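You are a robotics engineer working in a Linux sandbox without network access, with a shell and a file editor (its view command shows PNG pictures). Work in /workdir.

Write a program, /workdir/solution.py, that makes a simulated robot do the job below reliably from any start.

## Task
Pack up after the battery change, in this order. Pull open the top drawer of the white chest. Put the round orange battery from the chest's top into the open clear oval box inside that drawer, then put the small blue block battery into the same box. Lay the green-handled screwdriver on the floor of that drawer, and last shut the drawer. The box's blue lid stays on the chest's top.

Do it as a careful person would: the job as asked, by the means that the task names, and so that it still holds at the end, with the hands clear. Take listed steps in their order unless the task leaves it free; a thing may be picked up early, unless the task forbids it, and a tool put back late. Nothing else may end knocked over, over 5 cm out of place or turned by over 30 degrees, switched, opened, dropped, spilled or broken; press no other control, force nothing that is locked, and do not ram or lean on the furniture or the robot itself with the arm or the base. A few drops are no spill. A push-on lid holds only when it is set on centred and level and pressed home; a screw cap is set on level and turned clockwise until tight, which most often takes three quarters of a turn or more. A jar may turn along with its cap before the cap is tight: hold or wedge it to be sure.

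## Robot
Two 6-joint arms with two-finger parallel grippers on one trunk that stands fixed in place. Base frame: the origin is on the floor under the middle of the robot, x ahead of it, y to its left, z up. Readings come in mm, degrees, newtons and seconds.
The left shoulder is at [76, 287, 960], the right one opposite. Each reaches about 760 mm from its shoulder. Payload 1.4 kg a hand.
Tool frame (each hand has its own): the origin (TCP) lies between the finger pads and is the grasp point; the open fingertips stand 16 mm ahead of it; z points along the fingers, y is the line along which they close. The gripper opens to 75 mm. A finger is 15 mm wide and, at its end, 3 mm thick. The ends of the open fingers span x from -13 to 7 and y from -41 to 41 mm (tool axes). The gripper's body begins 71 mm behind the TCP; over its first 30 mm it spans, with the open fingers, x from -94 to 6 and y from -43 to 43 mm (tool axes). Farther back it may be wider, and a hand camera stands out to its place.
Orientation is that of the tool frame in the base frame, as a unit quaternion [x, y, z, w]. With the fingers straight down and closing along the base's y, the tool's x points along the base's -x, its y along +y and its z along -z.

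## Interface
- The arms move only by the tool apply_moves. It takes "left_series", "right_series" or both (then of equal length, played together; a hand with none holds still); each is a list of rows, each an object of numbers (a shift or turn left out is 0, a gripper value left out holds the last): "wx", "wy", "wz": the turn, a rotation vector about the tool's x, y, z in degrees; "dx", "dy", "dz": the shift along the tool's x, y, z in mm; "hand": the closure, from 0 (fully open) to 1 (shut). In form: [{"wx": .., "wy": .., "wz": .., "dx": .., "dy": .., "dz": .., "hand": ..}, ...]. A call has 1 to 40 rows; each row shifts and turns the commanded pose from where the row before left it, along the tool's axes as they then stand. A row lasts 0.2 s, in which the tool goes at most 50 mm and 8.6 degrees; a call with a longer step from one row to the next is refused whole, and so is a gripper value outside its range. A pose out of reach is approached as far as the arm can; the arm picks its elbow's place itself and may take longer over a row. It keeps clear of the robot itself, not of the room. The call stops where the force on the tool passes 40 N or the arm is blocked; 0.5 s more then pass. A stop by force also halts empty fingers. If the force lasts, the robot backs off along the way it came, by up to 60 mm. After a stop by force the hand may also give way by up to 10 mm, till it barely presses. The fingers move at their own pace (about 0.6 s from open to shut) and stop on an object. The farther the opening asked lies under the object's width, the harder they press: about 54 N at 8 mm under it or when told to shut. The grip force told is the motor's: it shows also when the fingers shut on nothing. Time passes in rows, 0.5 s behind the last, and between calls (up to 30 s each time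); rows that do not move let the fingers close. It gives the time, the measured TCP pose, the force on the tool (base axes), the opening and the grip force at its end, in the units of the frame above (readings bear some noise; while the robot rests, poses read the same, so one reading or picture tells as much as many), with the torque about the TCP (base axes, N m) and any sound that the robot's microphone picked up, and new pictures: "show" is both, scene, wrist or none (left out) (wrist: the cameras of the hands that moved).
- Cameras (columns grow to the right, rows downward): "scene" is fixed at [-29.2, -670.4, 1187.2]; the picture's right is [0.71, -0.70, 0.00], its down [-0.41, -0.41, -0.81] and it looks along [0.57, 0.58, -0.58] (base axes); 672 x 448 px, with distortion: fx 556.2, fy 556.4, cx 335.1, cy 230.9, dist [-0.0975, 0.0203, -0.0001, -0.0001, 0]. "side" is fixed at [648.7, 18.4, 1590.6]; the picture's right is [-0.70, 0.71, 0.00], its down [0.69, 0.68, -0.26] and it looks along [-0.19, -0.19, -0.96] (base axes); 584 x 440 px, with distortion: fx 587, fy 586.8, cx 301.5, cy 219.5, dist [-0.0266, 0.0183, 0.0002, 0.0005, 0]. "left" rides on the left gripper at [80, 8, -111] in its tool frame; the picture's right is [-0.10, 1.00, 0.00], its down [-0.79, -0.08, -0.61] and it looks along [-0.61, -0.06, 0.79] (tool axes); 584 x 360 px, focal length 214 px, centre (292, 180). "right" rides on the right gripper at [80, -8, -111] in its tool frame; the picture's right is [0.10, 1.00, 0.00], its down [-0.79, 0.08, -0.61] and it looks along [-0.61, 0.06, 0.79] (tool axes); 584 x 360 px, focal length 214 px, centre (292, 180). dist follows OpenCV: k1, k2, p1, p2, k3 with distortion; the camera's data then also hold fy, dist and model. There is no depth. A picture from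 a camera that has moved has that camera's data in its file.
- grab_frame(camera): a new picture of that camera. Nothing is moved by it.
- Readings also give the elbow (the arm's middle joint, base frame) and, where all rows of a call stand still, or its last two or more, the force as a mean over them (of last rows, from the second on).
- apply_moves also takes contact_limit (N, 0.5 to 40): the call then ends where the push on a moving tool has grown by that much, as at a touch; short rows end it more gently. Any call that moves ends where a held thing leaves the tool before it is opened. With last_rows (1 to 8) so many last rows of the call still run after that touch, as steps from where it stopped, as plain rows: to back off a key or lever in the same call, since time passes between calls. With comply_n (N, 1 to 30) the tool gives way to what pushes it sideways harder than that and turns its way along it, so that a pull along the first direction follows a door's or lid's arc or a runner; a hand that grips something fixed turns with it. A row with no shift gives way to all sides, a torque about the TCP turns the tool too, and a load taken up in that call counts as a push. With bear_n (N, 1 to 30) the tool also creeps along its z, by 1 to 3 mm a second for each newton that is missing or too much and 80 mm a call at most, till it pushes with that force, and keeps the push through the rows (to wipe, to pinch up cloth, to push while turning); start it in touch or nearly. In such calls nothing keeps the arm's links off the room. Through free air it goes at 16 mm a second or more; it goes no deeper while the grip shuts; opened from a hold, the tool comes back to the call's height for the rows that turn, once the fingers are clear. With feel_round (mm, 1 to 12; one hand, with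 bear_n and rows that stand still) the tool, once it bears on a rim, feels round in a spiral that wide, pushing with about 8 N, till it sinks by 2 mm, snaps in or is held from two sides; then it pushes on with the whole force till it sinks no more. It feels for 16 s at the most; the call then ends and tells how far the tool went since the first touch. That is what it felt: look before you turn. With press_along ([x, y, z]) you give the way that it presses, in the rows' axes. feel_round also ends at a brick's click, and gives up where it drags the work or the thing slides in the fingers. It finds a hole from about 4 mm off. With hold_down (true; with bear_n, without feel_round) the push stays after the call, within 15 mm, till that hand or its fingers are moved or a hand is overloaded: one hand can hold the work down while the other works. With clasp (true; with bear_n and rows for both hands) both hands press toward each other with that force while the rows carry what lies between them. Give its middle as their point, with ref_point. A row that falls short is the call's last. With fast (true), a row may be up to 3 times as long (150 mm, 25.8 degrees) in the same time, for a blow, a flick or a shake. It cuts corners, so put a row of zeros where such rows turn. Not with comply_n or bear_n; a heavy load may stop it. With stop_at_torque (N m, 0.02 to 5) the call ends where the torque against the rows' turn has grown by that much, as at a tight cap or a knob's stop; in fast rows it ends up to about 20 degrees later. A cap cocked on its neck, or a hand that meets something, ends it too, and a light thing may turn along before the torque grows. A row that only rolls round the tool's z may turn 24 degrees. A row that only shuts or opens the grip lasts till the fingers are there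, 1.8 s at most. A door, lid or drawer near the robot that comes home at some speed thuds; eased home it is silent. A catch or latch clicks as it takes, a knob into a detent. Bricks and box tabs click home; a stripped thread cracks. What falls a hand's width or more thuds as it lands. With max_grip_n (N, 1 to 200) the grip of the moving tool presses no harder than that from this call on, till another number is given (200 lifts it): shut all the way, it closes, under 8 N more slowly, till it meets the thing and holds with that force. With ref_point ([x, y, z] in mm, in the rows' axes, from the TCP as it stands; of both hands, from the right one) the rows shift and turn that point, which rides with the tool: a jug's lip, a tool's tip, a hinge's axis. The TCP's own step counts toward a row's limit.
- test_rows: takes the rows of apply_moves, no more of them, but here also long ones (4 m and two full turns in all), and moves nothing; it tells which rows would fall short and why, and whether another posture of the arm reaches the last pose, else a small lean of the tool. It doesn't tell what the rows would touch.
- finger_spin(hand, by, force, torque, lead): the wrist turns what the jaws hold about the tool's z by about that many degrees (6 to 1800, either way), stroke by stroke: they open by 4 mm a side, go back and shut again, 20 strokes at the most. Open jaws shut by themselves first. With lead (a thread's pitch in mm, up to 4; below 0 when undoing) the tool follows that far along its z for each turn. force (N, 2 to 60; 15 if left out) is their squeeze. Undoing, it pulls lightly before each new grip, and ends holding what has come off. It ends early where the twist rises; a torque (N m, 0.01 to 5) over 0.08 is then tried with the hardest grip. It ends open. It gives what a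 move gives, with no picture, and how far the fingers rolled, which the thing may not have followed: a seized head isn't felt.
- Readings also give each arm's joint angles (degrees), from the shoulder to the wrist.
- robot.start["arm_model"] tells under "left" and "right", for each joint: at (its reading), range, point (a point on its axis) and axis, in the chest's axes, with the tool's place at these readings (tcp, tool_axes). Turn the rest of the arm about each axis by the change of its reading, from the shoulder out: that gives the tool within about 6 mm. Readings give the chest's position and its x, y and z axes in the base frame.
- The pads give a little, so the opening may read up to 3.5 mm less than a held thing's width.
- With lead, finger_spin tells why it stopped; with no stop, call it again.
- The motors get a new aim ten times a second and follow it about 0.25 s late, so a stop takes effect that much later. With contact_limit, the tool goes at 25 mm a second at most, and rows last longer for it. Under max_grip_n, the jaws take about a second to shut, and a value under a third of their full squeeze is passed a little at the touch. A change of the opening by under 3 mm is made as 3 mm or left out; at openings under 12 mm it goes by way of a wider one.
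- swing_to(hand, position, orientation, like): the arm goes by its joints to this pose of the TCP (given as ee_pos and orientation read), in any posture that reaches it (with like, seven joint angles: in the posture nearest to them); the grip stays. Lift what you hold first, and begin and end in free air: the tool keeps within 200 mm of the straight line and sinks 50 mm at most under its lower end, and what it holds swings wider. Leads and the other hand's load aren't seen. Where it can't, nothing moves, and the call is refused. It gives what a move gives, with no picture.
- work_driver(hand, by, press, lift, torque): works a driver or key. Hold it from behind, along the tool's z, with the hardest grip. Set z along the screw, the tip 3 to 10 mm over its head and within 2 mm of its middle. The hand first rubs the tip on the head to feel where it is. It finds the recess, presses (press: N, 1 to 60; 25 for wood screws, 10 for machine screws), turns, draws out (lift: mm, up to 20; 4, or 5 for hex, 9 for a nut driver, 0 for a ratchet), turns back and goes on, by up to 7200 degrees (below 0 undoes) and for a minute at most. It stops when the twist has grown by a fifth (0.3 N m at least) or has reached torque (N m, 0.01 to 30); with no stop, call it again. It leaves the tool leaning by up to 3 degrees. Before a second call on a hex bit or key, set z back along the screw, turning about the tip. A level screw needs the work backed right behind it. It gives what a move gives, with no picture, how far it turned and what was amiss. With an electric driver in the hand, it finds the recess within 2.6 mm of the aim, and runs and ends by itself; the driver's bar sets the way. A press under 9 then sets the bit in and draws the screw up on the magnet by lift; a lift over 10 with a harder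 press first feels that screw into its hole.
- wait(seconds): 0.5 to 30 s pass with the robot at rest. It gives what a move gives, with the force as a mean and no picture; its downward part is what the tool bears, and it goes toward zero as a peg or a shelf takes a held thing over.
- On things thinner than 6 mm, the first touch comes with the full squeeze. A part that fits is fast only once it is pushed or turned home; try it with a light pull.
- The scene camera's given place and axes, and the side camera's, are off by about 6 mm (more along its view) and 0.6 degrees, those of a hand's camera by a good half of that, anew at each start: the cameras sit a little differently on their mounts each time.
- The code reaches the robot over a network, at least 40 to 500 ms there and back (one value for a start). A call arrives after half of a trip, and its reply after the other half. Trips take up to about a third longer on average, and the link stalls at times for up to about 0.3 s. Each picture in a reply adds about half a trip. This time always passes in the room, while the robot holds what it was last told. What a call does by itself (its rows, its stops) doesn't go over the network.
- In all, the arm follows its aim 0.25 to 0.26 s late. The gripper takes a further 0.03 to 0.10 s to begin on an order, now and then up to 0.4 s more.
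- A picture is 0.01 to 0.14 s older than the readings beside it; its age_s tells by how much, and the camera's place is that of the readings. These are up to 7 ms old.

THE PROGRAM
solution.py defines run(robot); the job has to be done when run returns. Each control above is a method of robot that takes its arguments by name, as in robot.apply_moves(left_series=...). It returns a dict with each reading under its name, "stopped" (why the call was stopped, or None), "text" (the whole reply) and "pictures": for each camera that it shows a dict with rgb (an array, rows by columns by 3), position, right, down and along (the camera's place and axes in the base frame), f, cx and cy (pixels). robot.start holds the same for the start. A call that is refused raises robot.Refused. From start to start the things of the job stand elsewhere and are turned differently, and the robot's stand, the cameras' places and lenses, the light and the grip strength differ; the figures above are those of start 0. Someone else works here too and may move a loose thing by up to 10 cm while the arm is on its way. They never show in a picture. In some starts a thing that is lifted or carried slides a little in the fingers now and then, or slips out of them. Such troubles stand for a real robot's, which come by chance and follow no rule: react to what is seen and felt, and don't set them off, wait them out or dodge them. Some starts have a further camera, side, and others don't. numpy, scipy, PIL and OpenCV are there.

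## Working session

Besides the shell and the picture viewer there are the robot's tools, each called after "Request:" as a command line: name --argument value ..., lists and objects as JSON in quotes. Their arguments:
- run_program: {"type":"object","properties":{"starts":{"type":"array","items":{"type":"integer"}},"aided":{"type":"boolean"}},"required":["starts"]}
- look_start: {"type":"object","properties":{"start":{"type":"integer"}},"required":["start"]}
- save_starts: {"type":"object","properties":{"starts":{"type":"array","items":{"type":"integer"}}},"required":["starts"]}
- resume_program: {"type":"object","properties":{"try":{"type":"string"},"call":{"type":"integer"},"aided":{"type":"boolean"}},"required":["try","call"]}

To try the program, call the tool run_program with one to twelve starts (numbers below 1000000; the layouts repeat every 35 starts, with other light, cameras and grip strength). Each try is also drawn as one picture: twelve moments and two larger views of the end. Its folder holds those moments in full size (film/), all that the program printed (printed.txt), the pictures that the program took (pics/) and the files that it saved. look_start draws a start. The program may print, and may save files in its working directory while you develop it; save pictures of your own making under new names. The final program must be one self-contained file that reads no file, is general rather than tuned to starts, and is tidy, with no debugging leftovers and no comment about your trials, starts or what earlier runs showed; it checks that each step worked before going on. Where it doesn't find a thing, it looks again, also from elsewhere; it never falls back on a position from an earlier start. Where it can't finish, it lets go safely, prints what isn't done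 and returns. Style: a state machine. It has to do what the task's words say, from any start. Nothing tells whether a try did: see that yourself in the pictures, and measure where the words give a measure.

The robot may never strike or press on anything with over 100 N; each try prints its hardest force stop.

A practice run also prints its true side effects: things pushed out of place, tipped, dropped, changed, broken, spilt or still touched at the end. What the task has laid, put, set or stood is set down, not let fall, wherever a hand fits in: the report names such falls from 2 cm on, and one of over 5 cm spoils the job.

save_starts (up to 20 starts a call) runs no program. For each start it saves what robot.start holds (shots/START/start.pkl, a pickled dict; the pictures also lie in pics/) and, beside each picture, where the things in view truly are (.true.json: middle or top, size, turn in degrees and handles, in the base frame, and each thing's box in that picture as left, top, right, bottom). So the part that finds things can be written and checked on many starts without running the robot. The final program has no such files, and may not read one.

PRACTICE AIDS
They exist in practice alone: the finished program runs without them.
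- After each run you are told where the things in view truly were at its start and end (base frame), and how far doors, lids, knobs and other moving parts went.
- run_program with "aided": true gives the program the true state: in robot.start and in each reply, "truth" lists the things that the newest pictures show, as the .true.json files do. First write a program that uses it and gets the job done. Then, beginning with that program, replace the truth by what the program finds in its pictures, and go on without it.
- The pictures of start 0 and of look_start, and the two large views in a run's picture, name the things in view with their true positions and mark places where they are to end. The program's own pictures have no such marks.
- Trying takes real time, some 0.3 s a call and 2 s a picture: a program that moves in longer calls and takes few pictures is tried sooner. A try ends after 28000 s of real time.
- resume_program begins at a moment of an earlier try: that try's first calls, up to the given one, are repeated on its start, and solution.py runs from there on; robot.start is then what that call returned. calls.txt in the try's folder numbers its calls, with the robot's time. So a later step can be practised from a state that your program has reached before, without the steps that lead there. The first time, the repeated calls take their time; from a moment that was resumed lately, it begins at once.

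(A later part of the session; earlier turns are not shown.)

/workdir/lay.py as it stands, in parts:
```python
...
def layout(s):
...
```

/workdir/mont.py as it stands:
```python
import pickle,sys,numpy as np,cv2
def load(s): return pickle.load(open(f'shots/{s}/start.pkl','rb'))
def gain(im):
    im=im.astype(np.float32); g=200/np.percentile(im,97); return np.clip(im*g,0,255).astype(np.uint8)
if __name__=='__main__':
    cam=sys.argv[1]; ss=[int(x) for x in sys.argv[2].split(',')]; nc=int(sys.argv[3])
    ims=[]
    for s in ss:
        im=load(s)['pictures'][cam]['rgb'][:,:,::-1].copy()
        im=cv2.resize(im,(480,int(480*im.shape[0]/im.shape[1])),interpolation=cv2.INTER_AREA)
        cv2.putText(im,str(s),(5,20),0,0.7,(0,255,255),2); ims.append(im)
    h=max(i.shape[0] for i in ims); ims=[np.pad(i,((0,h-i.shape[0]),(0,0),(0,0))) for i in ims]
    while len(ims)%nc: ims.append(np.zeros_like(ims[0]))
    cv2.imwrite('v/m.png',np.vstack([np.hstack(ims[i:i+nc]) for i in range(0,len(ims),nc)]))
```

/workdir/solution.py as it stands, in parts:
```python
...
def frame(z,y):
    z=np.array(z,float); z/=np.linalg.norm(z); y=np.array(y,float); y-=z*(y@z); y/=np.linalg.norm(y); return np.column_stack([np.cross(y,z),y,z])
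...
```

```bash
cd /workdir; mkdir -p src; cat > src/a_kin.py <<'E'
import cv2
import numpy as np
from scipy import ndimage
from scipy.spatial.transform import Rotation

# ---------------------------------------------------------------- small geometry

UP = np.array([0.0, 0.0, 1.0])


def turn(axis, degrees):
    """Rotation matrices about a coordinate axis (0, 1, 2) for any array of angles."""
    a = np.radians(np.asarray(degrees, float))
    i, j = (axis + 1) % 3, (axis + 2) % 3
    m = np.zeros(a.shape + (3, 3))
    m[..., axis, axis] = 1
    m[..., i, i] = m[..., j, j] = np.cos(a)
    m[..., j, i] = np.sin(a)
    m[..., i, j] = -np.sin(a)
    return m


def spin(vector):
    """Rotation matrix of a rotation vector in degrees."""
    return Rotation.from_rotvec(vector, degrees=True).as_matrix()


def spin_of(matrix):
    return Rotation.from_matrix(matrix).as_rotvec(degrees=True)


def unit(v):
    v = np.asarray(v, float)
    return v / np.maximum(np.linalg.norm(v, axis=-1, keepdims=True), 1e-9)


def heading(degrees):
    return turn(2, degrees)[..., 0]


def wrap(degrees, period=360.0):
    return (degrees + period / 2) % period - period / 2


def combos(*values):
    """Every combination of the given values, one array for each."""
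    return [g.ravel() for g in np.meshgrid(*[np.asarray(v, float) for v in values], indexing="ij")]


def line(a, b, step):
    a, b = np.asarray(a, float), np.asarray(b, float)
    return np.linspace(a, b, int(np.ceil(np.linalg.norm(b - a) / step)) + 1)


def box_distance(points, low, high):
    low, high = np.asarray(low, np.float32), np.asarray(high, np.float32)
    x, y, z = [np.abs(points[..., k] - (low[k] + high[k]) / 2) - (high[k] - low[k]) / 2 for k in range(3)]
    outside = np.sqrt(np.maximum(x, 0) ** 2 + np.maximum(y, 0) ** 2 + np.maximum(z, 0) ** 2)
    return outside + np.minimum(np.maximum(np.maximum(x, y), z), 0)


def oval_distance(points, length, width):
    """Level distance from the outline of an oval lying along x; below zero inside."""
    return np.hypot(np.maximum(np.abs(points[..., 0]) - (length - width) / 2, 0), points[..., 1]) - width / 2


# ---------------------------------------------------------------- the arms' kinematics

SIDES = ("left", "right")
JOINTS = [0, 1, 3, 4, 5, 6]                      # the readings that belong to real joints
Q_LOW = np.array([-146.0, -86, 15, -86, 6, -116])
Q_HIGH = np.array([170.0, 116, 172, 86, 174, 116])
UPPER_ARM = 264.0
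FOREARM = np.array([-60.0, 0, 245])
WRIST = 74.0
TOOL = np.array([44.0, 0, 166.3])
TIP = 16.0                                       # fingertips ahead of the TCP
FULL_OPEN = 75.0


def mirror(side):
    return 1.0 if side == "right" else -1.0


def arm_base(side):
    return np.array([60.0, -300 * mirror(side), 960])


def chain(side, q):
    """Points and frames of shoulder, elbow, wrist pitch, wrist yaw and tool."""
    q, s = np.asarray(q, float), mirror(side)
    yaw = turn(2, s * q[..., 0])
    upper = yaw @ turn(1, q[..., 1])
    fore = upper @ turn(1, q[..., 2])
    wrist = fore @ turn(1, q[..., 3])
    tool = wrist @ turn(0, s * (q[..., 4] - 90)) @ turn(2, s * q[..., 5])
    points = [arm_base(side) + 20 * yaw[..., 0]]
    points.append(points[-1] + UPPER_ARM * upper[..., 2])
    points.append(points[-1] + fore @ FOREARM)
    points.append(points[-1] + WRIST * wrist[..., 2])
    points.append(points[-1] + tool @ TOOL)
    return points, [upper, fore, wrist, tool]


def forward(side, q):
    points, frames = chain(side, q)
    return points[-1], frames[-1]


def inverse(side, p, R):
    """Joint angles for tool poses, and whether each is reachable."""
    s, fore = mirror(side), np.linalg.norm(FOREARM)
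    w = p - R @ TOOL - arm_base(side)
    yaw = np.degrees(np.arctan2(w[..., 1], w[..., 0]))
    m = turn(2, -yaw) @ R
    pitch = np.arctan2(m[..., 0, 2], m[..., 2, 2]) % (2 * np.pi)
    swing = -np.degrees(np.arcsin(np.clip(m[..., 1, 2], -1, 1)))
    roll = np.degrees(np.arctan2(m[..., 1, 0], m[..., 1, 1]))
    out = np.hypot(w[..., 0], w[..., 1]) - 20 - WRIST * np.sin(pitch)
    up = w[..., 2] - WRIST * np.cos(pitch)
    c = (out ** 2 + up ** 2 - UPPER_ARM ** 2 - fore ** 2) / (2 * UPPER_ARM * fore)
    bend = np.arccos(np.clip(c, -1, 1))
    shoulder = np.degrees(np.arctan2(out, up) - np.arctan2(fore * np.sin(bend), UPPER_ARM + fore * np.cos(bend)))
    elbow = np.degrees(bend + np.arctan2(-FOREARM[0], FOREARM[2]))
    q = np.stack([s * yaw, shoulder, elbow, np.degrees(pitch) - shoulder - elbow, 90 + s * swing, s * roll], -1)
    return q, (np.abs(c) < 1) & np.all((q >= Q_LOW) & (q <= Q_HIGH), -1)


def slack(q):
    """Degrees left to the nearest joint limit or to the stretched elbow."""
    return np.minimum(q - Q_LOW, Q_HIGH - q).min(-1)


def hand_spheres(width):
    """The hand's outline as spheres (x, y, z, radius) in the tool frame, fingertips first."""
    out = []
    for z, back, thick in ((15, -7, 3), (8, -12, 4), (0, -19, 5.5), (-8, -27, 7), (-16, -35, 9), (-25, -45, 12),
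                           (-34, -58, 16), (-42, -70, 19), (-50, -85, 23), (-58, -95, 26), (-67, -95, 28)):
        for x in line([5], [back], 11)[:, 0]:
            slim = thick * np.interp(x, (back, 5), (0.6 if z > -45 else 0.85, 1))
            for s in (-1, 1):
                out.append((x, s * (width / 2 + slim - 1), z, 1))
                if z > -10 or x == back:
                    out.append((x, s * (width / 2 + 1), z, 1))
    out += [(x, y, z, 8) for x in (-86, -65, -44, -23, -2) for y in (-35, 0, 35) for z in (-79, -90)]
    out += [(-78, 0, -98, 14)] + [(-44, 0, z, 31) for z in (-110, -135)]
    out += [(x, 0, -119, 7) for x in range(0, 80, 15)] + [(87, y, -120, 16) for y in (-8, 8)]
    return np.array(out, np.float32)


def arm_spheres(side, q, width, extra=None):
    """Centres (..., n, 3) and radii of spheres that cover an arm, its hand and what that holds."""
    (shoulder, elbow, pitch, yaw, tcp), (_, fore, wrist, tool) = chain(side, q)
    links = [(shoulder + t * (elbow - shoulder), 42) for t in (0.35, 0.55, 0.78, 1)]
    links += [(elbow + fore @ np.array([-60.0, 0, z]), r) for z, r in ((40, 42), (95, 36), (150, 36), (200, 36))]
    links += [(pitch, 42), (yaw, 40), (yaw - 58 * wrist[..., 0], 38)]
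    local = hand_spheres(width) if extra is None else np.vstack([hand_spheres(width), extra])
    hand = tcp[..., None, :] + local[:, :3] @ np.swapaxes(tool, -1, -2)
    centres = np.concatenate([hand, np.stack([c for c, _ in links], -2)], -2)
    return centres.astype(np.float32), np.concatenate([local[:, 3], [r for _, r in links]]).astype(np.float32)


PLATE = ((-92, -442, 788), (172, 442, 842))
COLUMN_RADIUS = 78.0


def body_distance(points):
    """Distance from the robot's plate, column, mast and arm bases."""
    x, y, z = points[..., 0], points[..., 1], points[..., 2]
    column = np.maximum(np.hypot(x, y) - COLUMN_RADIUS, z - 800)
    mast = np.hypot(x + 45, y) - 40
    bases = np.maximum(np.hypot(x - 60, np.abs(y) - 300) - 45, z - 985)
    head = box_distance(points, (-110, -130, 1380), (80, 130, 1700))
    return np.minimum.reduce([box_distance(points, *PLATE), column, mast, bases, head])
E
cat > src/b_world.py <<'E'


# ---------------------------------------------------------------- the chest and the things
# Chest frame: the origin is on the floor under the middle of the fronts, x runs to the right
# along them, y into the chest, z up.

HALF_WIDTH, DEPTH, TOP = 237.5, 385.0, 603.0
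FRONT_LOW, FRONT_HIGH, FRONT_THICK = 402.0, 584.0, 18.0
DRAWER_PITCH = 184.0
HANDLE = np.array([0.0, -31, 492])
INNER_HALF, INNER_FRONT, WALL_THICK, WALL_TOP, FLOOR = 193.0, 34.0, 14.0, 548.0, 425.0
TRAVEL = 300.0
BOX_LENGTH, BOX_WIDTH, BOX_TOP = 179.0, 96.0, 523.0
LID_LENGTH, LID_WIDTH, LID_HEIGHT = 186.0, 103.0, 11.0


class Place:
    """A level frame: its origin and its turn about the vertical, in degrees."""

    def __init__(self, origin, yaw):
        self.origin, self.yaw = np.array(origin, float), float(yaw)
        self.R = turn(2, self.yaw)

    def outward(self, points):
        return np.asarray(points) @ self.R.T + self.origin

    def inward(self, points):
        points = np.asarray(points)
        kind = np.float32 if points.dtype == np.float32 else float
        return (points - self.origin.astype(kind)) @ self.R.astype(kind)

    def carrying(self, other):
        return Place(self.outward(other.origin), self.yaw + other.yaw)


class World:
    """What is known of the room; all of it comes from the pictures and readings of this run."""

    def __init__(self):
        self.chest = None
        self.opening = 0.0
        self.lid = None
        self.box = None                          # in the drawer's frame
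        self.things = {}

    def drawer(self, opening=None):
        return self.chest.carrying(Place([0, -(self.opening if opening is None else opening), 0], 0))

    def solids(self, opening=None, handle=True):
        """The chest and its top drawer as boxes in the chest frame."""
        d = self.opening if opening is None else opening
        w, outer = HALF_WIDTH, INNER_HALF + WALL_THICK
        boxes = [((-w, 0, 0), (w, DEPTH, TOP)), ((-68, -37, 100), (68, 0, 316))]
        if handle:
            boxes.append(((-68, -37 - d, 485), (68, -d, 499)))
        if d > 1:
            boxes += [((-w, -d, FRONT_LOW), (w, FRONT_THICK - d, FRONT_HIGH)),
                      ((-outer, -d, FRONT_LOW), (outer, INNER_FRONT - d, WALL_TOP)),
                      ((-outer, -d, FRONT_LOW), (outer, 0, FLOOR)),
                      ((-outer, -d, FRONT_LOW), (-INNER_HALF, 0, WALL_TOP)),
                      ((INNER_HALF, -d, FRONT_LOW), (outer, 0, WALL_TOP))]
        return boxes

    def distance(self, points, opening=None, handle=True, skip=None):
        """Distance from the furniture, the walls of its corner and the things on and in it."""
        if self.chest is None:
            return np.full(points.shape[:-1], 1e3, np.float32)
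        local = self.chest.inward(points)
        d = np.minimum(local[..., 0] + HALF_WIDTH + 8, DEPTH + 8 - local[..., 1])
        near = local[..., 2] < TOP + 120
        far = np.minimum(d, local[..., 2] - TOP - 25)
        local, points, d = local[near], points[near], d[near]
        for low, high in self.solids(opening, handle):
            d = np.minimum(d, box_distance(local, low, high))
        if self.lid is not None:
            e = self.lid.inward(points)
            d = np.minimum(d, np.maximum(oval_distance(e, LID_LENGTH, LID_WIDTH), e[..., 2] - LID_HEIGHT))
        if self.box is not None:
            e = self.drawer(opening).carrying(self.box).inward(points)
            wall = np.abs(oval_distance(e, BOX_LENGTH, BOX_WIDTH) + 2) - 2
            above = points[..., 2] - BOX_TOP
            d = np.minimum(d, np.where(above > 0, np.hypot(np.maximum(wall, 0), above), wall))
        for thing in self.things.values():
            if thing is not skip and thing.place is not None:
                d = np.minimum(d, thing.distance(points))
        far[near] = d
        return far
E
cat > src/c_arm.py <<'E'


# ---------------------------------------------------------------- moving an arm

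class Trouble(Exception):
    """A step did not work out; the state machine decides what follows."""


JOINT_LAG = np.array([0.2, 0.6, 0.4, 0.45, 0.45, 0.35])     # degrees that friction holds a joint back
JOINT_COST = np.array([1.0, 1.0, 0.7, 0.5, 0.4, 0.25])
FOLDED = np.array([0.0, -25, 110, 75, 90, 0])


class Arm:
    """One arm: its readings, the pose last commanded, and how it truly stands against its readings."""

    def __init__(self, robot, side, world):
        self.robot, self.side, self.world = robot, side, world
        self.other = None
        self.load = None                         # spheres of the held thing, in the tool frame
        self.rng = np.random.default_rng(0)
        self.bias = Bias(side)
        self.read(robot.start)
        self.aim = self.q.copy()

    def read(self, reply):
        self.reply = reply
        p = np.array(reply[self.side + "_ee_pos"], float)
        R = Rotation.from_quat(reply[self.side + "_orientation"]).as_matrix()
        self.read_pose = p, R
        self.q = np.array(reply[self.side + "_joint angles"], float)[JOINTS]
        self.width = float(reply[self.side + "_grip_width"])
        self.force = np.array(reply[self.side + "_wrist_force"], float)

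    @property
    def true_q(self):
        return self.q + self.bias.at(self.q)

    def pose(self):
        return forward(self.side, self.true_q)

    def solve(self, p, R):
        """True joint angles for true tool poses, and whether the motors can be sent there."""
        q, ok = inverse(self.side, p, R)
        sent = q - self.bias.at(q)
        return q, ok & np.all((sent >= Q_LOW) & (sent <= Q_HIGH), -1)

    def clearance(self, q, width=None, tips=True, load=True, **context):
        """Free distance from the room and from the robot itself, for true joint angles."""
        q = np.asarray(q, float)
        if q.ndim == 2 and len(q) > 400:
            parts = [self.clearance(c, width, tips, load, **context) for c in np.array_split(q, len(q) // 300)]
            return tuple(np.concatenate(v) for v in zip(*parts))
        width = self.width if width is None else width
        extra = self.load if load is True else None if load is False else load
        centres, radii = arm_spheres(self.side, q, width, extra)
        room = self.world.distance(centres, **context) - radii
        if not tips:
            room[..., np.flatnonzero(hand_spheres(width)[:, 2] > -5)] = 1e3
        coarse = np.flatnonzero((radii > 5) | (np.arange(len(radii)) % 7 == 0))
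        centres, radii = centres[..., coarse, :], radii[coarse]
        own = body_distance(centres) - radii
        own[..., -11:-9] = 1e3
        others, sizes = arm_spheres(self.other.side, self.other.true_q, self.other.width)
        keep = (sizes > 10) | (np.arange(len(sizes)) % 12 == 0)
        gaps = np.linalg.norm(centres[..., None, :] - others[keep], axis=-1) - sizes[keep] - 20
        folded = np.linalg.norm(centres[..., :-11, None, :] - centres[..., None, -11:-7, :], axis=-1) - 42
        own = np.minimum(np.minimum(own, gaps.min(-1) - radii).min(-1), (folded.min(-1) - radii[:-11]).min(-1))
        return room.min(-1), own

    def joint_line(self, a, b, step=2.0):
        return np.linspace(a, b, int(np.ceil(np.max(np.abs(b - a) * JOINT_COST) / step)) + 1)

    def route(self, goal, margin=22.0, accept=None):
        """True joint angles that lead to the goal through free air, or None."""
        start = self.true_q
        ends = np.array([start, goal])
        room, own = self.clearance(ends)

        def free(path):
            away = np.abs((path[:, None] - ends) * JOINT_COST).max(-1)
            r, o = self.clearance(path)
            fine = (r >= np.minimum(margin, (room - 2 + away).min(-1))) & (o >= np.minimum(16, (own - 2 + away).min(-1)))
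            return fine.all() and (accept is None or accept(path))

        def join(nodes):
            return np.vstack([self.joint_line(a, b) for a, b in zip(nodes, nodes[1:])])

        if free(join([start, goal])):
            return join([start, goal])
        trees = [[(start, None)], [(goal, None)]]
        for k in range(1500):
            grow, meet = trees[k % 2], trees[1 - k % 2]
            spread = 15 + k / 15
            sample = start + self.rng.random() * (goal - start) + self.rng.normal(size=6) * spread / np.sqrt(JOINT_COST)
            sample = np.clip(sample, Q_LOW + 8, Q_HIGH - 8)
            i = min(range(len(grow)), key=lambda n: np.linalg.norm((grow[n][0] - sample) * JOINT_COST))
            reach = np.linalg.norm((sample - grow[i][0]) * JOINT_COST)
            sample = grow[i][0] + (sample - grow[i][0]) * min(1, self.rng.uniform(6, 30) / reach)
            if not free(self.joint_line(grow[i][0], sample)):
                continue
            grow.append((sample, i))
            j = min(range(len(meet)), key=lambda n: np.linalg.norm((meet[n][0] - sample) * JOINT_COST))
            if free(self.joint_line(sample, meet[j][0])):
                halves = []
                for tree, n in ((grow, len(grow) - 1), (meet, j)):
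                    halves.append([])
                    while n is not None:
                        halves[-1].append(tree[n][0])
                        n = tree[n][1]
                nodes = halves[k % 2][::-1] + halves[1 - k % 2]
                path = join(nodes)
                for _ in range(25):
                    a, b = np.sort(self.rng.integers(len(path), size=2))
                    cut = self.joint_line(path[a], path[b])
                    if len(cut) < b - a and free(cut):
                        path = np.vstack([path[:a], cut, path[b + 1:]])
                return path
        return None

    def send(self, aims, step=35.0, **options):
        """Leads the command along the given motor angles. True if the arm went all the way."""
        dense = np.vstack([self.joint_line(a, b, 0.25)[1:] for a, b in zip([self.aim, *aims], aims)] + [aims[-1]])
        ps, Rs = forward(self.side, dense)
        p, R = forward(self.side, self.aim)
        rows, ends = [], []
        for k in range(len(dense)):
            ahead = min(k + 1, len(dense) - 1)
            angle = np.degrees(np.arccos(np.clip((np.trace(R.T @ Rs[ahead]) - 1) / 2, -1, 1)))
            if ahead == k or np.linalg.norm(ps[ahead] - p) > step or angle > min(7.5, step / 3):
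                values = [*(R.T @ (ps[k] - p)), *spin_of(R.T @ Rs[k])]
                rows.append(dict(zip(("dx", "dy", "dz", "wx", "wy", "wz"), map(float, values))))
                ends.append(dense[k])
                p, R = ps[k], Rs[k]
        for first in range(0, len(rows), 40):
            reply = self.robot.apply_moves(**{self.side + "_series": rows[first:first + 40]}, **options)
            self.read(reply)
            self.aim = ends[first:first + 40][-1]
            if reply["stopped"] or "out of reach" in reply["text"]:
                self.aim = inverse(self.side, *self.read_pose)[0]
                return False
        return True

    def follow(self, path, step=35.0, **options):
        """Moves along true joint angles, ending a little beyond them so that friction is made up for."""
        aims = np.array(path, float) - self.bias.at(path)
        moved = aims[-1] - (aims[max(len(aims) - 6, 0)] if len(aims) > 1 else self.q)
        lead = JOINT_LAG * np.clip(moved / 0.4, -1, 1)
        aims += np.linspace(0, 1, len(aims) + 1)[1:, None] ** 2 * lead
        return self.send(np.clip(aims, Q_LOW - 0.8, Q_HIGH + 0.8), step, **options)

    def travel(self, goal, step=40.0, margin=22.0, accept=None):
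        for _ in range(3):
            path = self.route(goal, margin, accept)
            if path is None:
                raise Trouble(f"the {self.side} arm finds no free way")
            if self.follow(path[1:] if len(path) > 1 else path, step):
                return
            self.send([path[max(np.argmin(np.abs((path - self.true_q) * JOINT_COST).max(-1)) - 3, 0)]])
        raise Trouble(f"the {self.side} arm is held up on its way")

    def straight(self, p, R, step=4.0):
        """True joint angles along a straight move of the tool, or None where it can't be made."""
        p0, R0 = self.pose()
        w = spin_of(R0.T @ R)
        t = np.linspace(0, 1, int(max(np.linalg.norm(p - p0) / step, np.linalg.norm(w))) + 2)[1:, None]
        q, ok = self.solve(p0 + t * (p - p0), R0 @ spin(t * w))
        return q if ok[len(ok) // 2:].all() else None

    def slide(self, p, R, step=20.0, **options):
        path = self.straight(p, R)
        if path is None:
            raise Trouble(f"the {self.side} arm can't reach that far")
        return self.follow(path, step, **options)

    def grip(self, width, **options):
        hand = float(np.clip(1 - width / FULL_OPEN, 0, 1))
        self.read(self.robot.apply_moves(**{self.side + "_series": [{"hand": hand}]}, **options))
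        if self.reply["stopped"]:
            self.aim = inverse(self.side, *self.read_pose)[0]
E
cat > src/x_nobias.py <<'E'


class Bias:
    def __init__(self, side): pass
    def at(self, q): return np.zeros(np.shape(q))
E
cat > src/x_collect.py <<'E'

import pickle, time
def truth(r): return {t['name']:t for t in r['truth']}
def handle_poses(arm, world, far):
    tilt, lean, flip, twist = combos(range(20, 66, 5), range(-50, 51, 10), (0, 180), (-12, 0, 12))
    R = world.chest.R @ turn(0, 180 + tilt) @ turn(1, lean) @ turn(2, flip + twist)
    cost = np.abs(tilt - 40) + 0.5*np.abs(lean) + 1.5*np.abs(twist)
    keep = np.arange(len(R)); worst=np.full(len(R),1e3)
    for d, back in [(0,0),(0,50),(far,0),(far,35)]+[(d,0) for d in np.linspace(0,far,6)[1:-1]]:
        q, ok = arm.solve(world.drawer(d).outward(HANDLE) - back*R[keep,:,2], R[keep]); ok &= slack(q) > 3
        keep, q = keep[ok], q[ok]
        if not len(keep): return None
        room, own = arm.clearance(q, 30, tips=False, opening=d, handle=False)
        worst[keep]=np.minimum(worst[keep],np.minimum(slack(q),own-10))
        keep = keep[(room > 10) & (own > 16)]
        if not len(keep): return None
    cost=cost+2*np.maximum(15-worst,0)
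    k = keep[np.argmin(cost[keep])]
    return cost[k], R[k], (tilt[k],lean[k],flip[k],twist[k])
def run(robot):
    np.set_printoptions(precision=1,suppress=True)
    T=truth(robot.start); n=unit(T['top drawer']['axis']); W=World(); log=[]
    W.chest=Place(np.array([*T['top drawer']['handles'][0][:2],0])-31*n, np.degrees(np.arctan2(n[1],n[0]))+90)
    A={s:Arm(robot,s,W) for s in SIDES}; A['left'].other=A['right']; A['right'].other=A['left']
    def shot(cam,tag):
        r=robot.grab_frame(camera=cam); p=r['pictures'][cam]; T.update(truth(r))
        if 'top drawer' in truth(r): W.opening=T['top drawer']['now']
        log.append(dict(cam=cam,tag=tag,pic={k:v for k,v in p.items() if k!='rgb'},file=r['taken'],png=cv2.imencode('.png',p['rgb'])[1],truth=dict(T),opening=W.opening,q={s:A[s].q for s in A},aim={s:A[s].aim for s in A},pose={s:A[s].read_pose for s in A},width={s:A[s].width for s in A}))
    def park(a):
        q=np.tile(FOLDED,(25,1)); q[:,0]=np.linspace(-90,30,25); room,own=a.clearance(q,75)
        a.travel(q[np.argmax(np.minimum(room,90)+np.minimum(own,30)-0.3*np.abs(q[:,0]+40))])
    def views(a,target,dist,n,tag):
        rng=a.rng; N=4000
        R=turn(2,rng.uniform(0,360,N))@turn(1,180-rng.uniform(0,50,N))@turn(2,rng.uniform(0,360,N))
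        look=R@unit([-0.75,0,0.66])*0+R@unit([-0.5,0,0.87])
        p=target-look*rng.uniform(*dist,N)[:,None]-R@np.array([80,0,-111.])
        q,ok=a.solve(p,R); ok&=(slack(q)>8)&(look[:,2]<-0.6); q=q[ok]
        if not len(q): return
        room,own=a.clearance(q); q=q[(room>30)&(own>25)][:n]
        for x in q:
            try: a.travel(x); shot(a.side,tag)
            except Trouble as e: print(e, a.reply['text'][-400:])
    try:
        for s in SIDES: park(A[s]); shot(s,'park')
        for c in ('scene','side'):
            if c in robot.start['pictures']: shot(c,'closed')
        best=None
        for far in range(295,150,-15):
            if body_distance(W.drawer(far).outward(np.vstack([line([-238,0,500],[238,0,500],10),line([238,0,500],[238,far,500],10),line([-68,-37,492],[68,-37,492],10)]))).min()<12: continue
            o=[(handle_poses(A[s],W,far),s) for s in SIDES]; o=[x for x in o if x[0]]
            if o: best=min(o,key=lambda x:x[0][0]); break
        (c,R,par),s=best; a=A[s]; print('handle',s,far,par,c)
        b=a.other; b.grip(30); views(b,W.chest.outward([60,120,603]),(200,350),3,'top'); park(b)
        a.grip(30); views(a,W.chest.outward([0,100,603]),(200,350),2,'top')
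        Hd=W.chest.outward(HANDLE)
        a.travel(a.solve(Hd-50*R[:,2],R)[0]); shot(s,'handle')
        print(a.slide(Hd,R,10)); shot(s,'athandle'); a.grip(0); print('w',a.width)
        ok=a.slide(Hd+n*far,R,15); print(ok,a.force,a.reply['stopped']); shot(s,'pulled'); print('open',W.opening)
        if 'oval box' not in T: shot('scene','pulled')
        a.grip(30); a.slide(a.pose()[0]-35*R[:,2],R); shot(s,'released')
        W.box=None
        views(a,W.drawer().outward([0,150,470]),(260,420),4,'drawer'); park(a)
        views(b,W.drawer().outward([0,150,470]),(260,420),3,'drawer'); park(b)
        for c in ('scene','side'):
            if c in robot.start['pictures']: shot(c,'open')
        for k,t in T.items():
            if k in ('oval box',) or 'stubby' in k or k not in ('top drawer','zinc-carbon battery','block battery','cross-head screwdriver','blue box lid','drawer lock','middle drawer','bottom drawer','top drawer inside'):
                print(k,W.drawer().inward(t.get('centre',t.get('top'))),wrap(t.get('yaw',0)-W.chest.yaw),t.get('size'))
    finally:
        pickle.dump(dict(log=log,chest=(W.chest.origin,W.chest.yaw)),open('log.pkl','wb'))
E
cat src/a_kin.py src/b_world.py src/x_nobias.py src/c_arm.py src/x_collect.py > solution.py; python3 -c "import solution"
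```

```text
(no output)
```

Request:
run_program --starts '[9]' --aided true

```text
start 9: the program crashed; ended at 7 s after 6 calls; force stops 0; side effects: none; picture: runs/007_start9/film.png
truly, at the start (base frame, mm): top drawer middle [492.0, -295.0, 464.0], slid to 0.0 (shut 0.0, open 300.0); zinc-carbon battery middle [445.0, -255.0, 610.0], turned 64.0 degrees; block battery middle [396.0, -200.0, 612.0], turned -90.0 degrees; cross-head screwdriver middle [309.0, -380.0, 612.0], turned 68.0 degrees; blue box lid middle [590.0, -410.0, 608.0], turned -180.0 degrees
truly, at the end (base frame, mm): top drawer middle [492.0, -295.0, 464.0], slid to 0.0 (shut 0.0, open 300.0); zinc-carbon battery middle [445.0, -255.0, 610.0], turned 64.0 degrees; block battery middle [396.0, -200.0, 612.0], turned -90.0 degrees; cross-head screwdriver middle [309.0, -380.0, 612.0], turned 68.0 degrees
truly, parts that move: top drawer slides from 0 (shut) to 300 (open) mm: 0 at the start, 0 to 0 on the way, 0 at the end
Traceback (most recent call last):
  File "solution.py", line 498, in run
    (c,R,par),s=best; a=A[s]; print('handle',s,far,par,c)
    ^^^^^^^^^^^
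TypeError: cannot unpack non-iterable NoneType object
```

```bash
cd /workdir; cat > t1.py <<'E'
from solution import *
from mont import load; from lay import layout
import time
np.set_printoptions(precision=1,suppress=True)
class F: pass
def setup(s):
    f=F(); f.start=load(s); T,_,_=layout(s); n=unit(T['top drawer']['axis']); W=World()
    W.chest=Place(np.array([*T['top drawer']['handles'][0][:2],0])-31*n, np.degrees(np.arctan2(n[1],n[0]))+90)
    A={s:Arm(f,s,W) for s in SIDES}; A['left'].other=A['right']; A['right'].other=A['left']
    for a in A.values():
        q=np.tile(FOLDED,(25,1)); q[:,0]=np.linspace(-90,30,25); room,own=a.clearance(q,75)
        k=np.argmax(np.minimum(room,90)+np.minimum(own,30)-0.3*np.abs(q[:,0]+40)); a.q=q[k]; a.park=(q[k][0],room[k],own[k])
    return W,A,T
if __name__=='__main__':
  for s in (9,1,11,23,32,30,34,17):
    W,A,T=setup(s); print(s,[a.park for a in A.values()]); t=time.time()
    for far in (295,250,200):
        print(far,body_distance(W.drawer(far).outward(np.vstack([line([-238,0,500],[238,0,500],10),line([238,0,500],[238,far,500],10)]))).min(),[(lambda x:x and (x[0],np.array(x[2])))(handle_poses(A[k],W,far)) for k in SIDES],time.time()-t)
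  W,A,T=setup(1); a=A['left']
  R=W.chest.R@turn(0,220)@turn(2,180); q,ok=a.solve(W.chest.outward(HANDLE),R); print(q,ok,a.clearance(q,30,tips=False,handle=False))
  c,r=arm_spheres('left',q,30); d=W.distance(c,handle=False)-r; print(np.argsort(d)[:10],np.sort(d)[:10],len(r))
E
python3 t1.py
```

```text
9 [(np.float64(-40.0), np.float32(373.7428), np.float32(53.361824)), (np.float64(-20.0), np.float32(99.30487), np.float32(53.361824))]
295 174.0243043835257 [None, None] 0.017545461654663086
250 174.00198411917322 [None, None] 0.03306841850280762
200 174.00198411917316 [None, None] 0.048386335372924805
1 [(np.float64(-5.0), np.float32(94.39703), np.float32(53.361824)), (np.float64(-40.0), np.float32(275.7508), np.float32(53.361824))]
295 69.07683457993349 [(np.float64(11.315927298747397), array([35.,  0.,  0.,  0.])), None] 0.12708830833435059
250 104.3286896536327 [(np.float64(7.400973634168594), array([40.,  0.,  0.,  0.])), None] 0.26331424713134766
200 147.60174291211885 [(np.float64(5.873408605987436), array([ 35.,   0., 180.,   0.])), None] 0.42821359634399414
11 [(np.float64(15.0), np.float32(99.62828), np.float32(53.361824)), (np.float64(-40.0), np.float32(225.54626), np.float32(53.361824))]Traceback (most recent call last):
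  File "/workdir/t1.py", line 18, in <module>
    print(far,body_distance(W.drawer(far).outward(np.vstack([line([-238,0,500],[238,0,500],10),line([238,0,500],[238,far,500],10)]))).min(),[(lambda x:x and (x[0],np.array(x[2])))(handle_poses(A[k],W,far)) for k in SIDES],time.time()-t)
                                                                                                                                                                                    ~~~~~~~~~~~~^^^^^^^^^^^^
  File "/workdir/solution.py", line 459, in handle_poses
    room, own = arm.clearance(q, 30, tips=False, opening=d, handle=False)
                ~~~~~~~~~~~~~^^^^^^^^^^^^^^^^^^^^^^^^^^^^^^^^^^^^^^^^^^^^
  File "/workdir/solution.py", line 318, in clearance
    parts = [self.clearance(c, width, tips, load, **context) for c in np.array_split(q, len(q) // 300)]
             ~~~~~~~~~~~~~~^^^^^^^^^^^^^^^^^^^^^^^^^^^^^^^^^
  File "/workdir/solution.py", line 318, in clearance
    parts = [self.clearance(c, width, tips, load, **context) for c in np.array_split(q, len(q) // 300)]
             ~~~~~~~~~~~~~~^^^^^^^^^^^^^^^^^^^^^^^^^^^^^^^^^
  File "/workdir/solution.py", line 318, in clearance
    parts = [self.clearance(c, width, tips, load, **context) for c in np.array_split(q, len(q) // 300)]
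             ~~~~~~~~~~~~~~^^^^^^^^^^^^^^^^^^^^^^^^^^^^^^^^^
  [Previous line repeated 993 more times]
    sary = _nx.swapaxes(ary, axis, 0)
    return _wrapfunc(a, 'swapaxes', axis1, axis2)
RecursionError: maximum recursion depth exceeded
```

```bash
cd /workdir; sed -i 's|np.array_split(q, len(q) // 300)|np.array_split(q, len(q) // 300 + 1)|' src/c_arm.py; cat > src/x_probe.py <<'E'

import pickle
def run(robot):
    W=World(); A={s:Arm(robot,s,W) for s in SIDES}; A['left'].other=A['right']; A['right'].other=A['left']; out=[]
    rng=np.random.default_rng(1)
    for s in SIDES:
        a=A[s]; b=a.other
        q=FOLDED.copy(); q[0]=-20; b.travel(q); a.travel(np.array([0,60,70,40,90,0.]))
        n=0
        while n<450:
            g=rng.uniform([-70,40,14,-86,20,-117],[75,118,170,86,160,117])
            if n%3==0: g[1]=rng.uniform(105,118); g[2]=rng.uniform(14,50); g[0]=rng.choice([-1,1])*rng.uniform(35,75)
            p,R=forward(s,g)
            if R[2,2]>-0.3 or p[2]<380: continue
            mid=g.copy(); mid[1]-=22; mid[2]=max(16,mid[2]-20)
            if a.clearance(g)[1]>20: continue
            path=np.vstack([np.linspace(a.aim,mid,13),np.linspace(mid,g,29)[1:]])
            if a.clearance(path[:13])[1].min()<15: continue
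            P,Rs=forward(s,path); rows=[]
            for k in range(40):
                v=[*(Rs[k].T@(P[k+1]-P[k])),*spin_of(Rs[k].T@Rs[k+1])]; rows.append(dict(zip(("dx","dy","dz","wx","wy","wz"),map(float,v))))
            try: t=robot.test_rows(**{s+'_series':rows})['text']
            except robot.Refused as e: continue
            out.append((s,path,b.q.copy(),t)); n+=1
    pickle.dump(out,open('probe.pkl','wb'))
E
cat src/a_kin.py src/b_world.py src/x_nobias.py src/c_arm.py src/x_probe.py > solution.py
```

```text
(no output)
```

Request:
run_program --starts '[2]' --aided true

```text
start 2: the program ran to its end; ended at 211 s after 904 calls; force stops 0; side effects: none; picture: runs/008_start2/film.png
truly, at the start (base frame, mm): top drawer middle [698.0, -73.0, 464.0], slid to 0.0 (shut 0.0, open 300.0); zinc-carbon battery middle [713.0, 60.0, 610.0], turned -47.0 degrees; block battery middle [563.0, -74.0, 612.0], turned -45.0 degrees; cross-head screwdriver middle [583.0, -229.0, 612.0], turned -35.0 degrees
truly, at the end (base frame, mm): top drawer middle [698.0, -73.0, 464.0], slid to 0.0 (shut 0.0, open 300.0); zinc-carbon battery middle [713.0, 60.0, 610.0], turned -47.0 degrees; block battery middle [563.0, -74.0, 612.0], turned -45.0 degrees; cross-head screwdriver middle [583.0, -229.0, 612.0], turned -35.0 degrees; blue box lid middle [849.0, -85.0, 608.0], turned -135.0 degrees
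truly, parts that move: top drawer slides from 0 (shut) to 300 (open) mm: 0 at the start, 0 to 0 on the way, 0 at the end
```

```bash
cd /workdir; python3 - <<'E'
import pickle,re,collections,glob
L=pickle.load(open(glob.glob('runs/*/probe.pkl')[0],'rb'))
c=collections.Counter(re.sub(r'[\d.]+','N',re.sub(r'(row \d+(, )?)+|rows [\d, to]+','R',t))[:150] for _,_,_,t in L)
for k,v in c.most_common(8): print(v,k)
for l in L[:3]: print(l[3][:400])
E
```

```text
491 every row is in reach
17 left hand would fall short: RN, N, N (R: the arm would meet the robot's body; short by N mm and N degrees; no clear posture reaches the last pose from
15 right hand would fall short: RN, N, N, N (R: the arm would meet the robot's body; short by N mm and N degrees; no clear posture reaches the last pose 
14 right hand would fall short: RN, N, N, N, N, N, N (R: the arm would meet the robot's body; short by N mm and N degrees; no clear posture reaches the l
12 right hand would fall short: RN, N (R: the arm would meet the robot's body; short by N mm and N degrees; no clear posture reaches the last pose from h
12 right hand would fall short: RN, N, N, N, N (R: the arm would meet the robot's body; short by N mm and N degrees; no clear posture reaches the last po
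11 left hand would fall short: RN, N, N, N, N, N, N, N, N, N, N, N (R: the arm would meet the robot's body; short by N mm and N degrees; no clear posture
11 left hand would fall short: RN, N, N, N, N, N, N, N, N, N (R: the arm would meet the robot's body; short by N mm and N degrees; no clear posture reach
every row is in reach
every row is in reach
left hand would fall short: row 23, 24, 25, 26, 27, 28, 29, 30, 31, 32, 33, 34, 35, 36, 37, 38, 39, 40 (row 23: the arm would meet the robot's body; short by 9.0 mm and 1.0 degrees; no clear posture reaches the last pose from here; it does with the tool turned by [-12.0, 27.0, -2.0] degrees about the base axes)
```

```bash
cd /workdir; cat > t2.py <<'E'
import pickle,re,collections,glob
from solution import *
np.set_printoptions(precision=1,suppress=True,linewidth=200)
L=pickle.load(open(glob.glob('runs/*/probe.pkl')[0],'rb'))
print(collections.Counter(re.search(r'\(row \d+: ([^;]*)',t).group(1) for *_,t in L if 'short' in t))
good=[];bad=[]
for s,path,qo,t in L:
    m=re.search(r'\(row (\d+): ([^;]*); short by ([\d.]+)',t)
    k=int(m.group(1)) if m else 41
    for q in path[10:k]:
        c,r=arm_spheres(s,q,75); good.append((np.r_[box_distance(c,*PLATE)],np.hypot(c[:,0],c[:,1])+(c[:,2]>800)*1000))
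    if m and 'body' in m.group(2):
        c,r=arm_spheres(s,path[k],75); bad.append((box_distance(c,*PLATE),np.hypot(c[:,0],c[:,1])+(c[:,2]>800)*1000,path[k],float(m.group(3))))
G=np.array([g[0] for g in good]); GC=np.array([g[1] for g in good]); B=np.array([b[0] for b in bad]); BC=np.array([b[1] for b in bad])
n=len(r); sel=list(range(n-22,n))
print('radii     ',r[sel]); print('min good  ',G.min(0)[sel]); print('0.3% good ',np.percentile(G,.3,axis=0)[sel]); print('col good  ',GC.min(0)[sel]-78)
print('hand',(G-r)[:,:n-11].min(),(GC-78-r)[:,:n-11].min())
for j in sel:
    m=np.argmin(B-r,1)==j
    if m.sum(): print(j-n,m.sum(),np.percentile(B[m,j],[5,25,50,75,95]))
d=np.minimum((B-r).min(1),(BC-78-r).min(1)); print(np.percentile(d,[5,25,50,75,90,97,100]))
# plate-edge limit of the shoulder
for lo in range(35,75,5):
    print(lo,[round(float(b[2][1]),1) for b in bad if lo<=abs(b[2][0])<lo+5 and b[2][1]>95 and b[2][2]<50][:12])
E
python3 t2.py
```

```text
Counter({"the arm would meet the robot's body": 401, 'the arm would meet the other arm': 8})
radii      [14. 31. 31.  7.  7.  7.  7.  7.  7. 16. 16. 42. 42. 42. 42. 42. 36. 36. 36. 42. 40. 38.]
min good   [23.  20.9 17.9 12.9 11.4  9.6 10.2 10.5  6.1 -2.2 -3.2 74.6 49.8 29.4 48.8 57.2 30.4 25.5 28.1 31.5 18.2 30.4]
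0.3% good  [42.6 45.6 39.9 40.1 36.6 32.7 29.8 25.4 20.3 15.1 12.9 76.8 53.4 39.  54.7 76.5 50.5 35.8 39.7 37.2 33.  71.2]
col good   [ 107.3  125.1  138.9   95.1   83.4   71.9   60.6   49.6   39.    30.2   29.6 1133.9 1097.4 1068.3 1061.   176.4  159.5  129.3  119.7  117.4  117.   127.1]
hand -19.224487 10.646163940429688
-20 4 [17.2 18.2 23.6 29.8 32.8]
-17 1 [7.2 7.2 7.2 7.2 7.2]
-13 18 [-4.6  0.6  7.  13.6 28. ]
-12 27 [-0.9  0.4  5.3 15.7 23.5]
-9 25 [31.5 33.3 40.3 48.4 55.2]
-8 71 [48.8 52.8 54.9 56.7 60.1]
-7 1 [70.6 70.6 70.6 70.6 70.6]
-6 13 [29.5 31.  44.2 47.  70.2]
-5 21 [26.2 26.7 31.2 38.9 47.7]
-4 16 [28.2 30.2 33.4 34.9 37.7]
-3 113 [28.2 31.4 33.2 37.5 46. ]
-2 35 [15.  18.5 23.9 31.9 43.9]
-1 1 [24.9 24.9 24.9 24.9 24.9]
[-17.  -10.1  -5.2   7.4  13.   16.7  28.3]
35 []
40 []
45 []
50 [116.2, 110.1, 113.0, 110.0, 115.4, 115.9, 115.7, 117.8, 111.5, 110.7, 114.4, 110.0]
55 [109.8, 105.6, 104.8, 106.2, 106.1, 105.7, 105.0, 107.0, 106.8, 105.9, 105.3, 107.6]
60 [105.3, 104.3, 104.6, 106.0, 104.1, 105.7, 104.1, 104.2, 105.6, 104.2, 103.3, 103.2]
65 [105.6, 104.2, 104.6, 103.7, 104.3, 104.3, 105.1, 104.2, 103.1, 103.1, 104.0, 104.5]
70 [102.2, 101.8, 96.0, 103.0, 101.9, 99.9, 104.5, 104.8, 95.6, 104.7, 103.4, 102.0]
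```

```bash
cd /workdir; cat >> t2.py <<'E'
print('---')
for b,x in zip(bad,d):
    if x>14: print(b[2],b[3],round(x),np.argmin(b[0]-r)-n,b[0][-9:],(b[1]-78-r).min().round())
E
python3 t2.py | sed -n '/---/,$p' | cut -c1-170 | head -24
```

```text
---
[ 59.8 104.8  37.9 -25.2 115.7 -60.8] 9.0 15 -8 [ 65.3  56.9  83.3  80.1  96.1 112.9 136.3 181.1 175.5] 181.0
[ 56.3 103.6  83.3 -18.7  93.4 -13.2] 5.0 28 -8 [ 70.5  69.9  72.7  68.4  79.4 113.7 152.  223.  223.6] 104.0
[ 62.  104.1  36.5  17.4  40.9 -86.9] 6.0 14 -8 [ 67.8  56.5  79.6  70.3  84.2  99.5 120.7 168.4 175.9] 161.0
[ 59.3 105.   18.3   9.1  79.5 -80.1] 4.0 15 -8 [ 64.6  57.1  99.5  98.  110.5 130.5 149.7 180.3 197.6] 279.0
[ 59.1 101.   75.7 -12.4  73.6  39.1] 4.0 28 -7 [ 78.7  74.6  70.6  65.   71.1 101.  138.3 206.8 206. ] 28.0
[ 58.  105.9  40.8  77.1 114.2 -47. ] 4.0 14 -8 [ 61.6  56.3  84.3  87.2 103.2 122.7 149.5 163.  208.3] 123.0
[ 58.7 105.3  34.6  -7.6  63.1 -36.8] 4.0 15 -8 [ 63.9  57.4  88.3  87.3 104.5 121.8 143.8 190.6 192.3] 191.0
[ 58.9 100.8  81.6 -46.4  49.2 -41.2] 18.0 25 -6 [ 79.5  75.8  67.6  61.1  66.9  99.1 137.5 197.  173.7] 109.0
[ 62.  104.2  17.6   1.2  42.3 -23.7] 6.0 14 -8 [ 67.5  56.1  96.3  88.9  95.7 112.3 130.3 159.8 174.3] 268.0
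[ 62.9 103.3  17.    9.4  42.9 -68.1] 4.0 17 -8 [ 70.6  59.   99.1  89.5  93.2 107.  124.4 150.6 167.2] 254.0
[ 63.9 103.2  16.8  54.9 144.4  23.2] 8.0 17 -8 [ 71.   58.6  97.6  85.9  87.4  99.6 116.3 123.5 147.1] 162.0
[  60.5  104.4   21.2   52.    43.7 -102.4] 11.0 16 -8 [ 66.9  57.6  96.5  91.2 101.8 120.8 138.8 153.1 178.7] 157.0
[ 57.1 103.9  74.7 -79.6  73.9  47.8] 7.0 25 -8 [ 68.9  66.5  72.9  71.9  82.9 116.  153.8 185.4 148.3] 126.0
[  62.5  104.    34.5   47.6  111.7 -105.9] 3.0 14 -8 [ 68.   56.1  80.   69.   82.   97.3 116.7 153.4 177.1] 172.0
[ 55.5 101.7  97.9 -44.8 123.5 -29.1] 7.0 23 -6 [ 77.2  78.7  70.2  59.5  65.3  98.6 136.2 205.5 191.7] 103.0
[ 63.2 103.3  29.8  24.3 117.1 -60.2] 4.0 17 -8 [ 70.7  58.8  86.4  72.6  81.   97.5 112.9 148.7 160.2] 198.0
[ 62.6 103.8  27.2  -8.6  94.3  64.3] 5.0 15 -8 [ 68.9  57.1  87.9  76.6  85.7 103.1 118.9 154.5 161.8] 205.0
[ 62.2 102.1  57.3  23.4  93.4  96.1] 8.0 23 -8 [ 74.7  65.   68.3  59.4  68.5  91.4 124.5 185.1 201. ] 100.0
[ 62.3 103.4  35.8 -15.7 152.7 -98.7] 8.0 17 -8 [ 70.2  59.1  82.5  70.9  83.4  98.6 117.8 160.3 158.3] 175.0
[ 71.   30.5 103.5  84.9  80.4 -41. ] 6.0 16 -229 [295.5 345.5 360.9 322.7 284.4 249.7 218.6 160.9 124.7] 981.0
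[ 60.  104.9  15.2  -9.4  53.   74.7] 4.0 14 -8 [ 64.9  56.2 100.3  98.2 109.  127.3 146.8 181.5 191.9] 221.0
[ 63.5 103.   26.7  19.5 152.1  90.9] 10.0 18 -8 [ 71.8  60.   90.2  75.8  80.8  97.5 112.9 143.4 155.2] 203.0
[ 61.8 103.3  28.7  -3.2 118.5  97.2] 7.0 18 -8 [ 70.5  60.1  91.1  80.6  90.4 107.9 124.  160.6 168.4] 207.0
```

```bash
cd /workdir; python3 - <<'E'
s=open('src/a_kin.py').read()
s=s.replace("links = [(shoulder + t * (elbow - shoulder), 42) for t in (0.35, 0.55, 0.78, 1)]","links = [(shoulder + t * (elbow - shoulder), r) for t, r in ((0.35, 30), (0.55, 30), (0.78, 30), (1, 52))]")
s=s.replace("((40, 42), (95, 36), (150, 36), (200, 36))","((40, 54), (95, 46), (150, 38), (200, 36))").replace("[(pitch, 42), (yaw, 40),","[(pitch, 40), (yaw, 36),")
s=s.replace("Q_HIGH = np.array([170.0, 116,","Q_HIGH = np.array([170.0, 117,")
open('src/a_kin.py','w').write(s)
s=open('src/c_arm.py').read()
s=s.replace("o >= np.minimum(16,","o >= np.minimum(12,")
open('src/c_arm.py','w').write(s)
s=open('src/x_collect.py').read()
s=s.replace("(own > 16)","(own > 6)").replace("slack(q) > 3","slack(q) > 1").replace("own-10","own")
open('src/x_collect.py','w').write(s)
E
cat src/a_kin.py src/b_world.py src/x_nobias.py src/c_arm.py src/x_collect.py > solution.py; sed -i 's/for s in (9,1,11,23,32,30,34,17)/for s in (9,21,11,23,32,30,34,17,3,0)/; s/W,A,T=setup(s); print(s,\[a.park for a in A.values()\])/W,A,T=setup(s); print(s)/; s/(295,250,200)/(295,250)/' t1.py; python3 t1.py | sed 's/np.float64//g; s/array//g; s/\(\.[0-9]\)[0-9]*/\1/g' | head -30
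```

```text
9
295 174.0 [((45.0), ([ 40., -40.,   0.,   0.])), None] 0.0
250 174.0 [((45.0), ([ 40., -40.,   0.,   0.])), None] 0.0
21
295 124.0 [None, None] 0.0
250 124.0 [None, None] 0.0
11
295 -1.8 [((20.0), ([25., 10.,  0.,  0.])), None] 0.1
250 35.5 [((10.0), ([35., 10.,  0.,  0.])), None] 0.2
23
295 102.4 [((10.0), ([ 35., -10.,   0.,   0.])), None] 0.0
250 103.8 [((5.0), ([ 40., -10.,   0.,   0.])), None] 0.1
32
295 153.1 [None, None] 0.0
250 153.1 [None, None] 0.0
30
295 97.0 [None, None] 0.0
250 97.0 [None, ((40.5), ([ 25., -40.,   0.,   0.]))] 0.0
34
295 47.1 [None, ((10.0), ([ 35., -10.,   0.,   0.]))] 0.0
250 47.0 [None, ((5.0), ([ 40., -10.,   0.,   0.]))] 0.1
17
295 23.5 [None, None] 0.1
250 35.5 [((6.3), ([35.,  0.,  0.,  0.])), None] 0.2
3
295 139.0 [((26.3), ([ 40.,   0., 180.,   0.])), None] 0.0
250 173.3 [((26.3), ([ 40.,   0., 180.,   0.])), None] 0.0
0
295 108.0 [((26.1), ([ 40.,  10., 180.,   0.])), None] 0.0
250 147.1 [((20.5), ([ 40.,   0., 180.,   0.])), None] 0.1
```

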